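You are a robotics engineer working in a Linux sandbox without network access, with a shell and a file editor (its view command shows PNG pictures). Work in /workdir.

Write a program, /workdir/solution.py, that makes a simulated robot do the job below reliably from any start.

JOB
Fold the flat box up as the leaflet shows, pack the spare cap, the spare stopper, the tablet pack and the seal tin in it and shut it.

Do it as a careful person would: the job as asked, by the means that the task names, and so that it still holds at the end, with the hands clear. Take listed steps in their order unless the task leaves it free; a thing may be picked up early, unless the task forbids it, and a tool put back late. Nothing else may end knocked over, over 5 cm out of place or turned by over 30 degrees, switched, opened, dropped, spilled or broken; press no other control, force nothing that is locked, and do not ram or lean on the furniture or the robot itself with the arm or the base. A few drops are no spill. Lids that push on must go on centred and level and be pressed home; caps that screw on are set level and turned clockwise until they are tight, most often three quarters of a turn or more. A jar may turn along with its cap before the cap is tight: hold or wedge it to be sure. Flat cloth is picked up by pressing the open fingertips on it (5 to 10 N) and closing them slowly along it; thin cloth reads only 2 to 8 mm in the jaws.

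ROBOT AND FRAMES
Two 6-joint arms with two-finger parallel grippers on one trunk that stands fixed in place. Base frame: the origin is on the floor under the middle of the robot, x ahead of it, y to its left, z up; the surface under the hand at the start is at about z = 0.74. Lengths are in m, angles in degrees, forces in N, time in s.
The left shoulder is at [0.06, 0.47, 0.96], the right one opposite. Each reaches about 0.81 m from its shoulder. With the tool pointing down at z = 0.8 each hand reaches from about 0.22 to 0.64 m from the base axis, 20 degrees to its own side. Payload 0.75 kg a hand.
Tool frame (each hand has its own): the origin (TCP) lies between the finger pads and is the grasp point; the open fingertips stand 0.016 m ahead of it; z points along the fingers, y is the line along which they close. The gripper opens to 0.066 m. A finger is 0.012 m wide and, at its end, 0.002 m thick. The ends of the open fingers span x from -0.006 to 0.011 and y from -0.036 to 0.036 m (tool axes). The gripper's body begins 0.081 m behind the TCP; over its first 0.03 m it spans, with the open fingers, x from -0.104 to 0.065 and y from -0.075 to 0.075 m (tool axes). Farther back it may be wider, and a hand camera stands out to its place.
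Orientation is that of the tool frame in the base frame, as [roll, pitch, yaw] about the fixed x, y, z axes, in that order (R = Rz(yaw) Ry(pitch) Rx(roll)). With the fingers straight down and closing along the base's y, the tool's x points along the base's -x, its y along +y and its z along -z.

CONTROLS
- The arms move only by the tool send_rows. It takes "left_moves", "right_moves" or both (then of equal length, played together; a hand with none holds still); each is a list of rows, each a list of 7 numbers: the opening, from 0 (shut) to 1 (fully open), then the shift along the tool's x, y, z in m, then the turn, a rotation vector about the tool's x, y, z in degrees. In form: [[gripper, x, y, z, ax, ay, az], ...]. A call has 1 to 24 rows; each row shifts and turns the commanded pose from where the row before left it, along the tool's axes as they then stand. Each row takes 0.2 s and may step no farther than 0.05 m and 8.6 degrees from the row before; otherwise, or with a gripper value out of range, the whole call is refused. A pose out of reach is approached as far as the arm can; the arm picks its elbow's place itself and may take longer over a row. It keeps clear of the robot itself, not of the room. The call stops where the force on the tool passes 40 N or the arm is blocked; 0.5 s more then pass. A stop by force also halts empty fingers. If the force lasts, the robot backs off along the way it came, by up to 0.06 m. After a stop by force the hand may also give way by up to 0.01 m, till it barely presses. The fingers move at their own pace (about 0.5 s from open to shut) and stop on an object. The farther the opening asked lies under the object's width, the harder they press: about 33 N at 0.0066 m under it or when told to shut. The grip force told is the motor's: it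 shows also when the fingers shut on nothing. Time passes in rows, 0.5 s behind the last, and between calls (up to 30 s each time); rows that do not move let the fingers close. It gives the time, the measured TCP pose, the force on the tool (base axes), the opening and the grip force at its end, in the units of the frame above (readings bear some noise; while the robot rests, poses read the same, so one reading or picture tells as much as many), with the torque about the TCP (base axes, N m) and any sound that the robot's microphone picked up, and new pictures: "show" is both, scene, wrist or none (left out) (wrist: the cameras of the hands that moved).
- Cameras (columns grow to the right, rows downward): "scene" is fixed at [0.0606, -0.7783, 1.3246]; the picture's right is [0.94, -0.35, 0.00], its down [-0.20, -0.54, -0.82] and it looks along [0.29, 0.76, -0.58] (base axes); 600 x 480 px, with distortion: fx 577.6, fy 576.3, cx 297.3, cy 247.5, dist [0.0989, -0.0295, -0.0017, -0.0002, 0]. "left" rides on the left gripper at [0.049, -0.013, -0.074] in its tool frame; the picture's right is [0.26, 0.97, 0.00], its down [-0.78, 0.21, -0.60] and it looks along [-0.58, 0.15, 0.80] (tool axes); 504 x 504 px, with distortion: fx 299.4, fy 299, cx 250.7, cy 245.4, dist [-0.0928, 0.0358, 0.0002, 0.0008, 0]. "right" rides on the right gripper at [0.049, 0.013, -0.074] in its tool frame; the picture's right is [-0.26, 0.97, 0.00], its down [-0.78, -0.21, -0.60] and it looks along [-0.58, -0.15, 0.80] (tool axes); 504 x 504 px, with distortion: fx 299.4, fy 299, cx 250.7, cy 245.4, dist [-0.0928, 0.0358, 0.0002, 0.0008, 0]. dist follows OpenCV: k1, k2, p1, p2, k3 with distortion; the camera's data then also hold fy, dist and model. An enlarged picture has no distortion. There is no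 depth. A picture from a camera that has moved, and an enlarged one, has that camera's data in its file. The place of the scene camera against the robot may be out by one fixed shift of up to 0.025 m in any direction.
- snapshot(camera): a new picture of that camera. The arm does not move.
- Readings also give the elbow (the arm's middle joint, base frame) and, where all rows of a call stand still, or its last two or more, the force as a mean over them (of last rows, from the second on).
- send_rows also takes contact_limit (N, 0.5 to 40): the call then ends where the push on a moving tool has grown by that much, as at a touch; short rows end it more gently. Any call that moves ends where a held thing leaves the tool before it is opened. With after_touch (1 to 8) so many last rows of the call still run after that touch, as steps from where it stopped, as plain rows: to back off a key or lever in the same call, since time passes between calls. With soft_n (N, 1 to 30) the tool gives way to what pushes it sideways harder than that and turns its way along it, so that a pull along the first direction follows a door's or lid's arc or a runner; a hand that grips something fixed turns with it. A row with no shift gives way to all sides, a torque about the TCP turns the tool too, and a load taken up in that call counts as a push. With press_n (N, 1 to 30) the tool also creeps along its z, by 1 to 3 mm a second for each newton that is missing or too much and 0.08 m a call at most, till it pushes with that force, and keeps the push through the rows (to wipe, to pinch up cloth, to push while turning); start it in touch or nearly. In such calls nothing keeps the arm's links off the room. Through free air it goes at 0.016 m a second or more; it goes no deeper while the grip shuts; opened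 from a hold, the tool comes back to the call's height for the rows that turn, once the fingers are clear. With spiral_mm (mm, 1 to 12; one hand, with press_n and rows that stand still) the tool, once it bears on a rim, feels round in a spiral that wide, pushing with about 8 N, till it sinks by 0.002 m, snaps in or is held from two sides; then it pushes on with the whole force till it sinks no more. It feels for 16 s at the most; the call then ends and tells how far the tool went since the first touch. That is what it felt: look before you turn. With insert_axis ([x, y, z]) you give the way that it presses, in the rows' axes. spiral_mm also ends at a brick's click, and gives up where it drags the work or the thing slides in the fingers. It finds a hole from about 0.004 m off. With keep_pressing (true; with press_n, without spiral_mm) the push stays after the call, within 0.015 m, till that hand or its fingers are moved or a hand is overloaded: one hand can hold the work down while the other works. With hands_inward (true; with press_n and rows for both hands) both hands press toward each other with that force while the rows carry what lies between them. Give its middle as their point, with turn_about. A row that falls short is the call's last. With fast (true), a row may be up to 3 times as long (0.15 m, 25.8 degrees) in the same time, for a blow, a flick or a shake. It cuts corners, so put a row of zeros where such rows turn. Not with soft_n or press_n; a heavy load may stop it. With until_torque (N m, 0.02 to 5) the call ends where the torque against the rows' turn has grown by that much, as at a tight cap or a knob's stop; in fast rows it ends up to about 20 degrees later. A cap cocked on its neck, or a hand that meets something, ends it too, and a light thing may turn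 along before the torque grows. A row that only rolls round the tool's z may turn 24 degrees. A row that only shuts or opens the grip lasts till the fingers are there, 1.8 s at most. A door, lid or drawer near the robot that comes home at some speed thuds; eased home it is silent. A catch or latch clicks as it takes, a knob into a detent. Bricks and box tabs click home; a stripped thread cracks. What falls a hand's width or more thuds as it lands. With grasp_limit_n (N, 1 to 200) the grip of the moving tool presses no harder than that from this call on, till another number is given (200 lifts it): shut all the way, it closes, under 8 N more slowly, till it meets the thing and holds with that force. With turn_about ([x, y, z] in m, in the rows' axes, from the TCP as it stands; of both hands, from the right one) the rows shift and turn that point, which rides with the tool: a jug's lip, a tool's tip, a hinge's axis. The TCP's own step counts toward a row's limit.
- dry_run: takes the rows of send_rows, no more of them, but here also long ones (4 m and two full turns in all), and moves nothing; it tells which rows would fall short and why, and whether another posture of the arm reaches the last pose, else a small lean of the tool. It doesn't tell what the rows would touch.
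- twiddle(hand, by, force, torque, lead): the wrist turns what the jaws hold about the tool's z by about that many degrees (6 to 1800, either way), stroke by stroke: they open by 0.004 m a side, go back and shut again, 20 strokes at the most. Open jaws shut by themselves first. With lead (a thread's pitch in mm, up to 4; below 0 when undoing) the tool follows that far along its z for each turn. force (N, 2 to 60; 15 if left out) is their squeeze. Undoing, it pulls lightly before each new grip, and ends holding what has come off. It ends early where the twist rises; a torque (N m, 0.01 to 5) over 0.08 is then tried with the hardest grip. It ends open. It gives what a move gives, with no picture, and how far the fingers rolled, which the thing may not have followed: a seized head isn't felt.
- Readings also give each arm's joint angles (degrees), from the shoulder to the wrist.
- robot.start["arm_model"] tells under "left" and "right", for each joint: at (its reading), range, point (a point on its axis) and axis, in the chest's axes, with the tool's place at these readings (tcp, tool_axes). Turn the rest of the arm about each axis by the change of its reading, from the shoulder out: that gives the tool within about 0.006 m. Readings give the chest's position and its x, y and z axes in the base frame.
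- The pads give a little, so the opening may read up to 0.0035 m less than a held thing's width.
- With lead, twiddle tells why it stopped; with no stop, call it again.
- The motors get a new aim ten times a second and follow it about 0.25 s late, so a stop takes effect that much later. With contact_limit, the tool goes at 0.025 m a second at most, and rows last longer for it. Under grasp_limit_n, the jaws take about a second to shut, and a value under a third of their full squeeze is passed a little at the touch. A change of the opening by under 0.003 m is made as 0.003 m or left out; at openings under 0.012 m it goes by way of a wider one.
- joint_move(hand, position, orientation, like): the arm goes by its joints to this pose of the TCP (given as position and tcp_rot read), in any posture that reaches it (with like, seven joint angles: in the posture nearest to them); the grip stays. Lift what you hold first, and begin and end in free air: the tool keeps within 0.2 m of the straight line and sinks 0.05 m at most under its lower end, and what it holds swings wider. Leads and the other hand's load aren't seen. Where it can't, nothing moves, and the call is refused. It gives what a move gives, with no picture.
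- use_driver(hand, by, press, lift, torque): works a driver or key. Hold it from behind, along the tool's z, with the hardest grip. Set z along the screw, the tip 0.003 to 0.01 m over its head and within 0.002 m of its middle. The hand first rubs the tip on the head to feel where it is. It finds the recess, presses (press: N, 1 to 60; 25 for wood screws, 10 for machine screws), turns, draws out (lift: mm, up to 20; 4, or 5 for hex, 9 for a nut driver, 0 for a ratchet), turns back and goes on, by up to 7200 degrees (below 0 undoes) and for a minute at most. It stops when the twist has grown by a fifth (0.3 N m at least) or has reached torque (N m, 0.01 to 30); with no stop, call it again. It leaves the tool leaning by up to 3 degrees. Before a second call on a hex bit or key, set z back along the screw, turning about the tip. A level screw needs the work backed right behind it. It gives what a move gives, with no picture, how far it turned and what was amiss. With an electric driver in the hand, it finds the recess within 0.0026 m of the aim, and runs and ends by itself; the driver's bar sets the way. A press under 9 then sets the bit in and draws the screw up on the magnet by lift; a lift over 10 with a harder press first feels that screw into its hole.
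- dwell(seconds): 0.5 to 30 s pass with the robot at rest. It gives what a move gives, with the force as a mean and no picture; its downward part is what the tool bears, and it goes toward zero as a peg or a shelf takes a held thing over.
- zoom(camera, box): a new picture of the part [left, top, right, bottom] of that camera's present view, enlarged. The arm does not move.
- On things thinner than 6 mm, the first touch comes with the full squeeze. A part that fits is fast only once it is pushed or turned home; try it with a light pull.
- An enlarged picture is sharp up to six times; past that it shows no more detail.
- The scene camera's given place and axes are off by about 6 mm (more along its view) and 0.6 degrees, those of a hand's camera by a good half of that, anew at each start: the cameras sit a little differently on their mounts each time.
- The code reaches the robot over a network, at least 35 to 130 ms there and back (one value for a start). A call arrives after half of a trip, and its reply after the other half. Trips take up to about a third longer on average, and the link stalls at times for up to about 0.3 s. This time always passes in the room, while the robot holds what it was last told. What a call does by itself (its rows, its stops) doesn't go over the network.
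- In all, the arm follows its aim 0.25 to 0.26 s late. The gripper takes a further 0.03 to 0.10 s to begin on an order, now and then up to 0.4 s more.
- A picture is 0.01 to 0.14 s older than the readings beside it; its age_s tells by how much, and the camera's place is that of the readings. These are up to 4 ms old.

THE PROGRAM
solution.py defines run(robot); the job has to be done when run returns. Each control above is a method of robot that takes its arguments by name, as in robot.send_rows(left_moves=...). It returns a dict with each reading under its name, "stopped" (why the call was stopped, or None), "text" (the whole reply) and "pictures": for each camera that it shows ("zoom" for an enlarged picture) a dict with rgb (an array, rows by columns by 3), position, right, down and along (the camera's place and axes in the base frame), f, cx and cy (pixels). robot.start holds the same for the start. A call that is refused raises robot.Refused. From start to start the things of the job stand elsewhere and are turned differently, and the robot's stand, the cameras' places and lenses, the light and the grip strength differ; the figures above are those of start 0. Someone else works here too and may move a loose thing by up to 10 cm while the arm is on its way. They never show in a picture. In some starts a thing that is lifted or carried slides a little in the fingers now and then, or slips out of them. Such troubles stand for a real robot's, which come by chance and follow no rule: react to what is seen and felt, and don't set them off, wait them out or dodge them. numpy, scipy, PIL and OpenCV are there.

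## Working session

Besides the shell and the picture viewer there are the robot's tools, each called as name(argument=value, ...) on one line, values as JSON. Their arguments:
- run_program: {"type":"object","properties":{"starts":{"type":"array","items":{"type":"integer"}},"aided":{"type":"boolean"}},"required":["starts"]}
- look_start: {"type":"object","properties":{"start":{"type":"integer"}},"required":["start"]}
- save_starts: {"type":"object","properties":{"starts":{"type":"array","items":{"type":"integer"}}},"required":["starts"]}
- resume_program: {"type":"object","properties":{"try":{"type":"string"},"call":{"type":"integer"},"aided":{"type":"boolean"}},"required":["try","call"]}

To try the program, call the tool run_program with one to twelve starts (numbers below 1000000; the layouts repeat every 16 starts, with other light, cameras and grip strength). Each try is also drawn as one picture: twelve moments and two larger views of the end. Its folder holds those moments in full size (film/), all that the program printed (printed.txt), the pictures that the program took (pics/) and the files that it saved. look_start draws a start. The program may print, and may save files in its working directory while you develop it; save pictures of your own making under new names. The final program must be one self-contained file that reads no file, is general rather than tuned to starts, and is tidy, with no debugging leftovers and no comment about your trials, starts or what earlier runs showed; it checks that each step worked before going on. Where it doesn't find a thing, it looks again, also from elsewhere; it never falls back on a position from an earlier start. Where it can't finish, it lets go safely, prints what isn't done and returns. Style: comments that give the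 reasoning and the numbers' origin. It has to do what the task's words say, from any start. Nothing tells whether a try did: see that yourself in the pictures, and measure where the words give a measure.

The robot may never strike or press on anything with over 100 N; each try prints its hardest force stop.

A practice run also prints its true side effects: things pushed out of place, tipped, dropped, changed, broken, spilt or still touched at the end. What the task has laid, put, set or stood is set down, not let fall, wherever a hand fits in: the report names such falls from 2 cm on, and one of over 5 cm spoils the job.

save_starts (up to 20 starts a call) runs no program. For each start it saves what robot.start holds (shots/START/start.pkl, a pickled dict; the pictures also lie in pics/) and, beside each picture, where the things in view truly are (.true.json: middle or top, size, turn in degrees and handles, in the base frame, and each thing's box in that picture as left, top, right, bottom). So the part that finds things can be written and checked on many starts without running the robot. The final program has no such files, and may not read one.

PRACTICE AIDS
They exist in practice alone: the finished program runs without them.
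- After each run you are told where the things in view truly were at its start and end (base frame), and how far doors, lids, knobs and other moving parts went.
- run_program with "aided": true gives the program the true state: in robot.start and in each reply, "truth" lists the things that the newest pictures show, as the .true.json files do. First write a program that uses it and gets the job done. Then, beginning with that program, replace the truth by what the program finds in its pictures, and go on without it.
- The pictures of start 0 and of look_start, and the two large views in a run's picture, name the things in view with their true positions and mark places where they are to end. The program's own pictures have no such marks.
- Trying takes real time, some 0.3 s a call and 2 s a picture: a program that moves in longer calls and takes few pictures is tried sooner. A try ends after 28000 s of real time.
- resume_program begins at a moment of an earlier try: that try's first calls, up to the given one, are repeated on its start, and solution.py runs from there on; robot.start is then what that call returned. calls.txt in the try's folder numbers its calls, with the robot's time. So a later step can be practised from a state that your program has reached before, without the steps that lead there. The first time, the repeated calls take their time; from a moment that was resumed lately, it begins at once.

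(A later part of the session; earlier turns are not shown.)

```bash
cd /workdir && ls -la dev && wc -l dev/*.py
```

```text
total 3644
drwxr-xr-x 2 agent agent    4096 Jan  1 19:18 .
drwxr-xr-x 7 agent agent    4096 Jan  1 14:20 ..
-rwxr-xr-x 1 agent agent     271 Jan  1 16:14 b.sh
-rw-r--r-- 1 agent agent 2043185 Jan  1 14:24 blank_rect.png
-rw-r--r-- 1 agent agent    2186 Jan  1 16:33 box.py
-rw-r--r-- 1 agent agent 1477692 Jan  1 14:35 cal.pkl
-rw-r--r-- 1 agent agent    3622 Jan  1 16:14 check.py
-rw-r--r-- 1 agent agent   12652 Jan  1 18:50 core.py
-rw-r--r-- 1 agent agent   12652 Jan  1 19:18 core_v1.py
-rw-r--r-- 1 agent agent    1583 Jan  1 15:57 dbg.py
-rw-r--r-- 1 agent agent    2483 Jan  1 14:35 errfit.py
-rw-r--r-- 1 agent agent    2768 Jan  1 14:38 errfit2.py
-rw-r--r-- 1 agent agent    1882 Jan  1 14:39 errfit3.py
-rw-r--r-- 1 agent agent     384 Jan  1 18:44 exp.py
-rw-r--r-- 1 agent agent    3679 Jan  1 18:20 exphead.py
-rw-r--r-- 1 agent agent     430 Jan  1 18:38 fake.py
-rw-r--r-- 1 agent agent    4517 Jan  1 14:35 flat.py
-rw-r--r-- 1 agent agent   22926 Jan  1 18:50 fold.py
-rw-r--r-- 1 agent agent   22926 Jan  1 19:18 fold_v1.py
-rw-r--r-- 1 agent agent    1020 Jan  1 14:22 geo0.py
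-rw-r--r-- 1 agent agent    1041 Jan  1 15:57 ident.py
-rw-r--r-- 1 agent agent    1047 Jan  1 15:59 ident2.py
-rw-r--r-- 1 agent agent    1352 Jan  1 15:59 ident3.py
-rw-r--r-- 1 agent agent     677 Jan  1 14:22 kin.py
-rwxr-xr-x 1 agent agent     309 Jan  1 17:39 l.sh
-rw-r--r-- 1 agent agent    5348 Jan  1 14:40 lib0.py
-rw-r--r-- 1 agent agent       0 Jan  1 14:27 log.txt
-rw-r--r-- 1 agent agent     563 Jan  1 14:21 mont.py
-rw-r--r-- 1 agent agent    1290 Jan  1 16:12 overview.py
-rw-r--r-- 1 agent agent    1069 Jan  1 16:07 plan_view.py
-rw-r--r-- 1 agent agent     435 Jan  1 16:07 planv.py
-rw-r--r-- 1 agent agent    1227 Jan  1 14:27 plot.py
-rw-r--r-- 1 agent agent    2394 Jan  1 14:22 poses.pkl
-rw-r--r-- 1 agent agent     862 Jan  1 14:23 rect.py
-rw-r--r-- 1 agent agent    1926 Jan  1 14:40 stiff.py
-rw-r--r-- 1 agent agent     452 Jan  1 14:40 t1.py
    47 dev/box.py
    55 dev/check.py
   287 dev/core.py
   287 dev/core_v1.py
    30 dev/dbg.py
    39 dev/errfit.py
    42 dev/errfit2.py
    24 dev/errfit3.py
     6 dev/exp.py
    64 dev/exphead.py
    11 dev/fake.py
    70 dev/flat.py
   436 dev/fold.py
   436 dev/fold_v1.py
    20 dev/geo0.py
    21 dev/ident.py
    22 dev/ident2.py
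    21 dev/ident3.py
    15 dev/kin.py
    97 dev/lib0.py
    10 dev/mont.py
    18 dev/overview.py
    16 dev/plan_view.py
     7 dev/planv.py
    19 dev/plot.py
    14 dev/rect.py
    28 dev/stiff.py
     8 dev/t1.py
  2150 total
```

```bash
cd /workdir && cat dev/core.py && cat dev/box.py
```

```text
import cv2
import numpy as np
from scipy.ndimage import gaussian_filter1d, map_coordinates
from scipy.spatial.transform import Rotation

# ----------------------------------------------------------------------------------------------
# Small geometry.  Lengths are in mm throughout, except in the robot's own calls.
# ----------------------------------------------------------------------------------------------
HANDS = ("left", "right")
TABLE = 740.0
UP = np.array([0.0, 0.0, 1.0])
DOWN = np.diag([-1.0, 1.0, -1.0])
rad, deg = np.radians, np.degrees


def vec(*a):
    return np.array(a, float)


def unit(v):
    v = np.asarray(v, float)
    return v / (np.linalg.norm(v) + 1e-12)


def rot_y(a):
    c, s = np.cos(a), np.sin(a)
    return np.array([[c, 0, s], [0, 1, 0], [-s, 0, c]])


def rot_z(a):
    c, s = np.cos(a), np.sin(a)
    return np.array([[c, -s, 0], [s, c, 0], [0, 0, 1]])


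def expm(w):
    return cv2.Rodrigues(np.asarray(w, float))[0]


def logm(R):
    return Rotation.from_matrix(R).as_rotvec()


def tool(z, y):
    """Tool axes with the fingers along z that close as nearly along y as they can."""
    z = unit(z)
    y = unit(y - z * (z @ y))
    return np.column_stack([np.cross(y, z), y, z])


class Trouble(Exception):
    """A step could not be done."""


# ----------------------------------------------------------------------------------------------
# The arms
# ----------------------------------------------------------------------------------------------
# Links as robot.start["arm_model"] gives them with all joints at zero.
TURNS = (rot_z, rot_y, rot_y, rot_z, rot_y, rot_z)
LINKS = np.array([[0, 0, 0], [59.55, 0, 300], [0, 0, 200], [0, 0, 100], [0, 0, 104.7], [0, 0, 95]])
UPPER, CRANK = np.hypot(59.55, 300), np.arctan2(59.55, 300)
FORE, HAND = 300.0, 199.7
# The joints' ranges less a margin for the lag; the elbow is straight at 11 degrees.
Q_LOW, Q_HIGH = rad([-170, -100, 22, -171, -101, -171]), rad([170, 66, 172, 171, 122, 171])
# Servo gains (N m / rad) and dry friction as a play (degrees) of this kind of arm.
GAIN = vec(70, 265, 250, 55, 70, 15)
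PLAY = rad([0.05, 0.78, 0.35, 0.1, 0.15, 0.15])
SAG = rad(0.12)                 # rad per N m of own weight at the shoulder and the elbow
TIP = 16.0                      # fingertips ahead of the TCP
SPAN = 66.0                     # widest opening


def chain(q):
    """Pose of the TCP from the shoulder, and the joints' places and axes."""
    R, p, places, axes = np.eye(3), np.zeros(3), [], []
    for turn, link, a in zip(TURNS, LINKS, q):
        places.append(p)
        axes.append(R[:, 2 if turn is rot_z else 1])
        R = R @ turn(a)
        p = p + R @ link
    return p, R, np.array(places), np.array(axes)


def unchain(p, R, near):
    """Joint angles for a TCP pose from the shoulder, with the wrist's posture nearest to `near`."""
    w = p - HAND * R[:, 2]
    c = (w @ w - UPPER ** 2 - FORE ** 2) / (2 * UPPER * FORE)
    bend = np.arccos(np.clip(c, -1, 1))
    waist = np.arctan2(w[1], w[0])
    lift = np.arctan2(np.hypot(w[0], w[1]), w[2]) - np.arctan2(FORE * np.sin(bend), UPPER + FORE * np.cos(bend))
    W = (rot_z(waist) @ rot_y(lift + bend)).T @ R
    both = [vec(waist, lift - CRANK, bend + CRANK, np.arctan2(s * W[1, 2], s * W[0, 2]),
                s * np.arccos(np.clip(W[2, 2], -1, 1)), np.arctan2(s * W[2, 1], -s * W[2, 0])) for s in (1, -1)]
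    return min(both, key=lambda q: np.abs(q - near)[3:5].sum())


def within(q):
    return bool((q > Q_LOW).all() and (q < Q_HIGH).all())


def sag(q):
    """How far the arm's own weight (about 0.8, 0.7 and 0.9 kg a link) pulls the joints down."""
    p, R, places, _ = chain(q)
    reach = np.hypot(*np.array([0.68 * places[2], places[3], p - 125 * R[:, 2], places[2]])[:, :2].T) / 1000
    mass = vec(0.8, 0.7, 0.9)
    return SAG * 9.81 * vec(0, mass @ reach[:3], mass[1:] @ (reach[1:3] - reach[3]), 0, 0, 0)


class Pose:
    """Where a hand is to be: a point of the tool (`at`, tool axes) at p, the opening g in mm, and a push in N."""

    def __init__(self, p, R, g, at=(0, 0, TIP), push=(0, 0, 0), lead=1.0):
        self.p, self.R, self.g, self.lead = np.array(p, float), R, float(g), lead
        self.at, self.push = np.array(at, float), np.array(push, float)

    @property
    def tcp(self):
        return self.p - self.R @ self.at

    def but(self, shift=(0, 0, 0), **changes):
        new = Pose(**{**vars(self), **changes})
        new.p = new.p + shift
        return new

    def toward(self, other, t):
        at = self.at + t * (other.at - self.at)
        return Pose(self.p + t * (other.p - self.p), self.R @ expm(t * logm(self.R.T @ other.R)),
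                    self.g + t * (other.g - self.g), at, self.push + t * (other.push - self.push), other.lead)


class Arm:
    """One arm: what its motors read, what it was told, and where its hand truly is."""

    def __init__(self, name, reading):
        self.name = name
        self.side = 1 if name == "left" else -1
        self.shoulder = vec(60, 470 * self.side, 0) + 1000 * np.array(reading["chest position"])
        # Errors that the pictures reveal: 6 joint zeros, the base's shift and tilt, the camera's shift and turn.
        self.errors = np.zeros(17)
        self.q = self.angles(reading)
        self.read(reading)
        # The first command points straight down, at the place that the sagging arm hangs under.
        self.told = (chain(self.q - sag(self.q))[0], DOWN.copy())
        self.bias, self.slack, self.aim, self.trim = np.zeros(6), np.zeros(6), self.q.copy(), np.zeros(3)
        self.goal = Pose(*self.true(), SPAN, at=(0, 0, 0))

    def angles(self, reading):
        return rad(np.delete(reading[self.name + "_joint angles"], 2)) * vec(-self.side, 1, 1, -self.side, 1, -self.side)

    def read(self, reading):
        # The pose is read more finely than the joints, so the angles come from it.
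        R = Rotation.from_euler("xyz", reading[self.name + "_tcp_rot"], degrees=True).as_matrix()
        rough = self.angles(reading)
        q = unchain(1000 * np.array(reading[self.name + "_position"]) - self.shoulder, R, rough)
        self.q = q if np.abs(q - rough).max() < rad(0.6) else rough
        self.width = 1000 * reading[self.name + "_width"]
        self.force = np.array(reading[self.name + "_contact_force"])

    def true(self, q=None, errors=None):
        """The TCP's true pose for these motor angles."""
        e = self.errors if errors is None else errors
        p, R = chain((self.q if q is None else q) + e[:6])[:2]
        B = expm([e[9], e[10], 0])
        return self.shoulder + e[6:9] + B @ p, B @ R

    def point(self, at=None):
        p, R = self.true()
        return p + R @ (self.goal.at if at is None else np.asarray(at, float))

    def solve(self, pose, near=None):
        e = self.errors
        B = expm([e[9], e[10], 0])
        near = self.aim if near is None else near
        return unchain(B.T @ (pose.tcp - self.shoulder - e[6:9]), B.T @ pose.R, near + e[:6]) - e[:6]

    def rows(self, q, pose):
        """Rows that bring the motors to q: the command leads by the play, the sag and the wanted push."""
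        self.slack = np.clip(self.slack + (q - self.aim) / rad(0.15), -1, 1)
        self.aim = q
        p, R, places, axes = chain(q)
        lever = np.cross(axes, p + R @ pose.at - places) / 1000
        p, R = chain(q + self.bias + PLAY * self.slack * pose.lead - sag(q) + lever @ pose.push / GAIN)[:2]
        p0, R0 = self.told
        self.told = (p, R)
        return p - p0, R0, logm(R0.T @ R)

    def learn(self):
        """In free air, what is left between aim and reading is the command's own offset."""
        self.bias += 0.6 * np.clip(self.aim - self.q, -rad(1.5), rad(1.5)) * (np.abs(self.slack) > 0.9)


class Mover:
    """Plays paths for one or both hands."""

    def __init__(self, robot):
        self.robot = robot
        self.reading = robot.start
        self.arms = {h: Arm(h, robot.start) for h in HANDS}

    def take(self, reading):
        self.reading = reading
        for arm in self.arms.values():
            arm.read(reading)

    def straight(self, arm, poses, pace):
        """Joint angles along straight lines through the poses, at `pace` mm a row at the most."""
        path, last, q = [], arm.goal, arm.aim
        for pose in poses:
            last = Pose(last.tcp + last.R @ pose.at, last.R, last.g, pose.at, last.push)
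            n = max(np.linalg.norm(pose.p - last.p) / pace, deg(np.linalg.norm(logm(last.R.T @ pose.R))) / min(7, pace),
                    np.linalg.norm(pose.push - last.push) / 4, abs(pose.g - last.g) / max(2 * pace, 8), 1)
            n = int(np.ceil(n))
            for i in range(1, n + 1):
                step = last.toward(pose, i / n)
                q = arm.solve(step, q)
                if not within(q):
                    raise Trouble(f"the {arm.name} arm does not reach {step.p.round()} {deg(q).round()}")
                path.append((q, step))
            last = pose
        return path

    def by_joints(self, arm, pose, q=None):
        """Joint angles on the shortest way in joint space; for free air."""
        q = arm.solve(pose) if q is None else q
        if not within(q):
            raise Trouble(f"the {arm.name} arm does not reach {pose.p.round()}")
        n = int(max(np.linalg.norm(pose.tcp - arm.goal.tcp) / 35, deg(np.abs(q - arm.aim)).max() / 7)) + 1
        return [(arm.aim + (q - arm.aim) * i / n, pose.but(g=arm.goal.g + (pose.g - arm.goal.g) * i / n))
                for i in range(1, n + 1)]

    def play(self, paths, rest=0, **options):
        """Sends the paths, stretched to one length, in as many calls as they need."""
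        n = max(len(path) for path in paths.values())
        rows = {h: [] for h in paths}
        for i in range(n + rest):
            steps = {}
            for h, path in paths.items():
                q, pose = path[min((i + 1) * len(path) // n, len(path)) - 1] if (i + 1) * len(path) >= n else (self.arms[h].aim, self.arms[h].goal)
                steps[h] = self.arms[h].rows(q, pose) + (pose.g,)
                self.arms[h].goal = pose
            parts = int(max(max(np.linalg.norm(d) / 48, deg(np.linalg.norm(w)) / 8.4) for d, _, w, _ in steps.values())) + 1
            for h, (d, R, w, g) in steps.items():
                for k in range(parts):
                    shift = (R @ expm(w * k / parts)).T @ d / parts / 1000
                    rows[h].append([float(x) for x in (np.clip(g / SPAN, 0, 1), *shift, *deg(w / parts))])
        total = len(next(iter(rows.values())))
        for i in range(0, total, 24):
            self.take(self.robot.send_rows(**{h + "_moves": r[i:i + 24] for h, r in rows.items()}, **options))
            if self.reading["stopped"]:
                self.after_stop(paths)
                return False
        return True

    def after_stop(self, hands):
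        """A stop drops the rest of the call and leaves the command where the hand is."""
        for h in hands:
            arm = self.arms[h]
            arm.told = chain(arm.q - sag(arm.q))[:2]
            arm.aim, arm.slack, arm.bias = arm.q.copy(), np.zeros(6), np.zeros(6)
            arm.goal = Pose(*arm.true(), arm.goal.g, at=(0, 0, 0))

    def go(self, pace=30, rest=0, free=False, **targets):
        options = {k: targets.pop(k) for k in list(targets) if k not in HANDS}
        paths = {h: self.straight(self.arms[h], t if isinstance(t, list) else [t], pace) for h, t in targets.items()}
        done = self.play(paths, rest, **options)
        if free and done:
            for h in targets:
                self.arms[h].learn()
        return done

    def grip(self, hand, g, limit=None):
        """Only the fingers move; a row without a step lasts till they are there."""
        arm = self.arms[hand]
        arm.goal = arm.goal.but(g=g)
        options = {"grasp_limit_n": limit} if limit else {}
        self.take(self.robot.send_rows(**{hand + "_moves": [[g / SPAN, 0, 0, 0, 0, 0, 0]] * 2}, **options))
        return arm.width

    def steer(self, tolerance=1.5, pace=4, **poses):
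        """Goes to the poses against an unknown load: what is missing is added to the command, call by call."""
        for _ in range(4):
            self.go(pace=pace, **{h: p.but(shift=self.arms[h].trim) for h, p in poses.items()})
            missing = {h: p.p - self.arms[h].point(p.at) for h, p in poses.items()}
            for h, m in missing.items():
                self.arms[h].trim = np.clip(self.arms[h].trim + 0.7 * m, -25, 25)
            if max(map(np.linalg.norm, missing.values())) < tolerance:
                return True
        return False

# ----------------------------------------------------------------------------------------------
# The box.  Its frame: origin on the table under the middle of the base, u along the front wall
# (away from the robot), v toward the front wall, z up.  Points of a panel are named by their
# place in the flat blank.
# ----------------------------------------------------------------------------------------------
CARD = 3.0
NEAR, FAR = -1, 1
# Each panel: its parent, the direction that leads away from its crease, the crease's distance from the middle.
CREASES = {"front": ("base", (0, 1), 74.2), "top": ("front", (0, 1), 117.2), "inner": ("top", (0, 1), 124.0),
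           "back": ("base", (0, -1), 74.1), "lid": ("back", (0, -1), 117.0), "flap": ("lid", (0, -1), 254.9)}
for _s in (NEAR, FAR):
    CREASES["side", _s] = ("base", (_s, 0), 91.5)
    CREASES["front ear", _s] = (("side", _s), (0, 1), 70.8)
    CREASES["back ear", _s] = (("side", _s), (0, -1), 70.8)
    CREASES["wing", _s] = ("lid", (_s, 0), 86.9)


class Box:
    """Where the box lies and how far each crease is bent (degrees)."""

    def __init__(self, centre, yaw, angles=()):
        self.centre, self.yaw = vec(centre[0], centre[1], TABLE), float(yaw)
        self.angles = {**dict.fromkeys(CREASES, 0.0), **dict(angles)}

    def bent(self, angles):
        return Box(self.centre, self.yaw, {**self.angles, **dict(angles)})

    def frame(self, panel="base"):
        """(R, t) that takes the flat blank's points of this panel to the robot's base frame."""
        if panel == "base":
            return rot_z(rad(self.yaw)), self.centre
        parent, out, distance = CREASES[panel]
        R, t = self.frame(parent)
        hinge = vec(out[0] * distance, out[1] * distance, CARD / 2)
        turn = expm(rad(self.angles[panel]) * vec(out[1], -out[0], 0))
        return R @ turn, t + R @ (hinge - turn @ hinge)

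    def at(self, u, v, z=0.0, panel="base"):
        R, t = self.frame(panel)
        return t + R @ vec(u, v, z)

    def way(self, u, v, z=0.0, panel="base"):
        return self.frame(panel)[0] @ vec(u, v, z)

    def local(self, p):
        return rot_z(rad(self.yaw)).T @ (p - self.centre)
```

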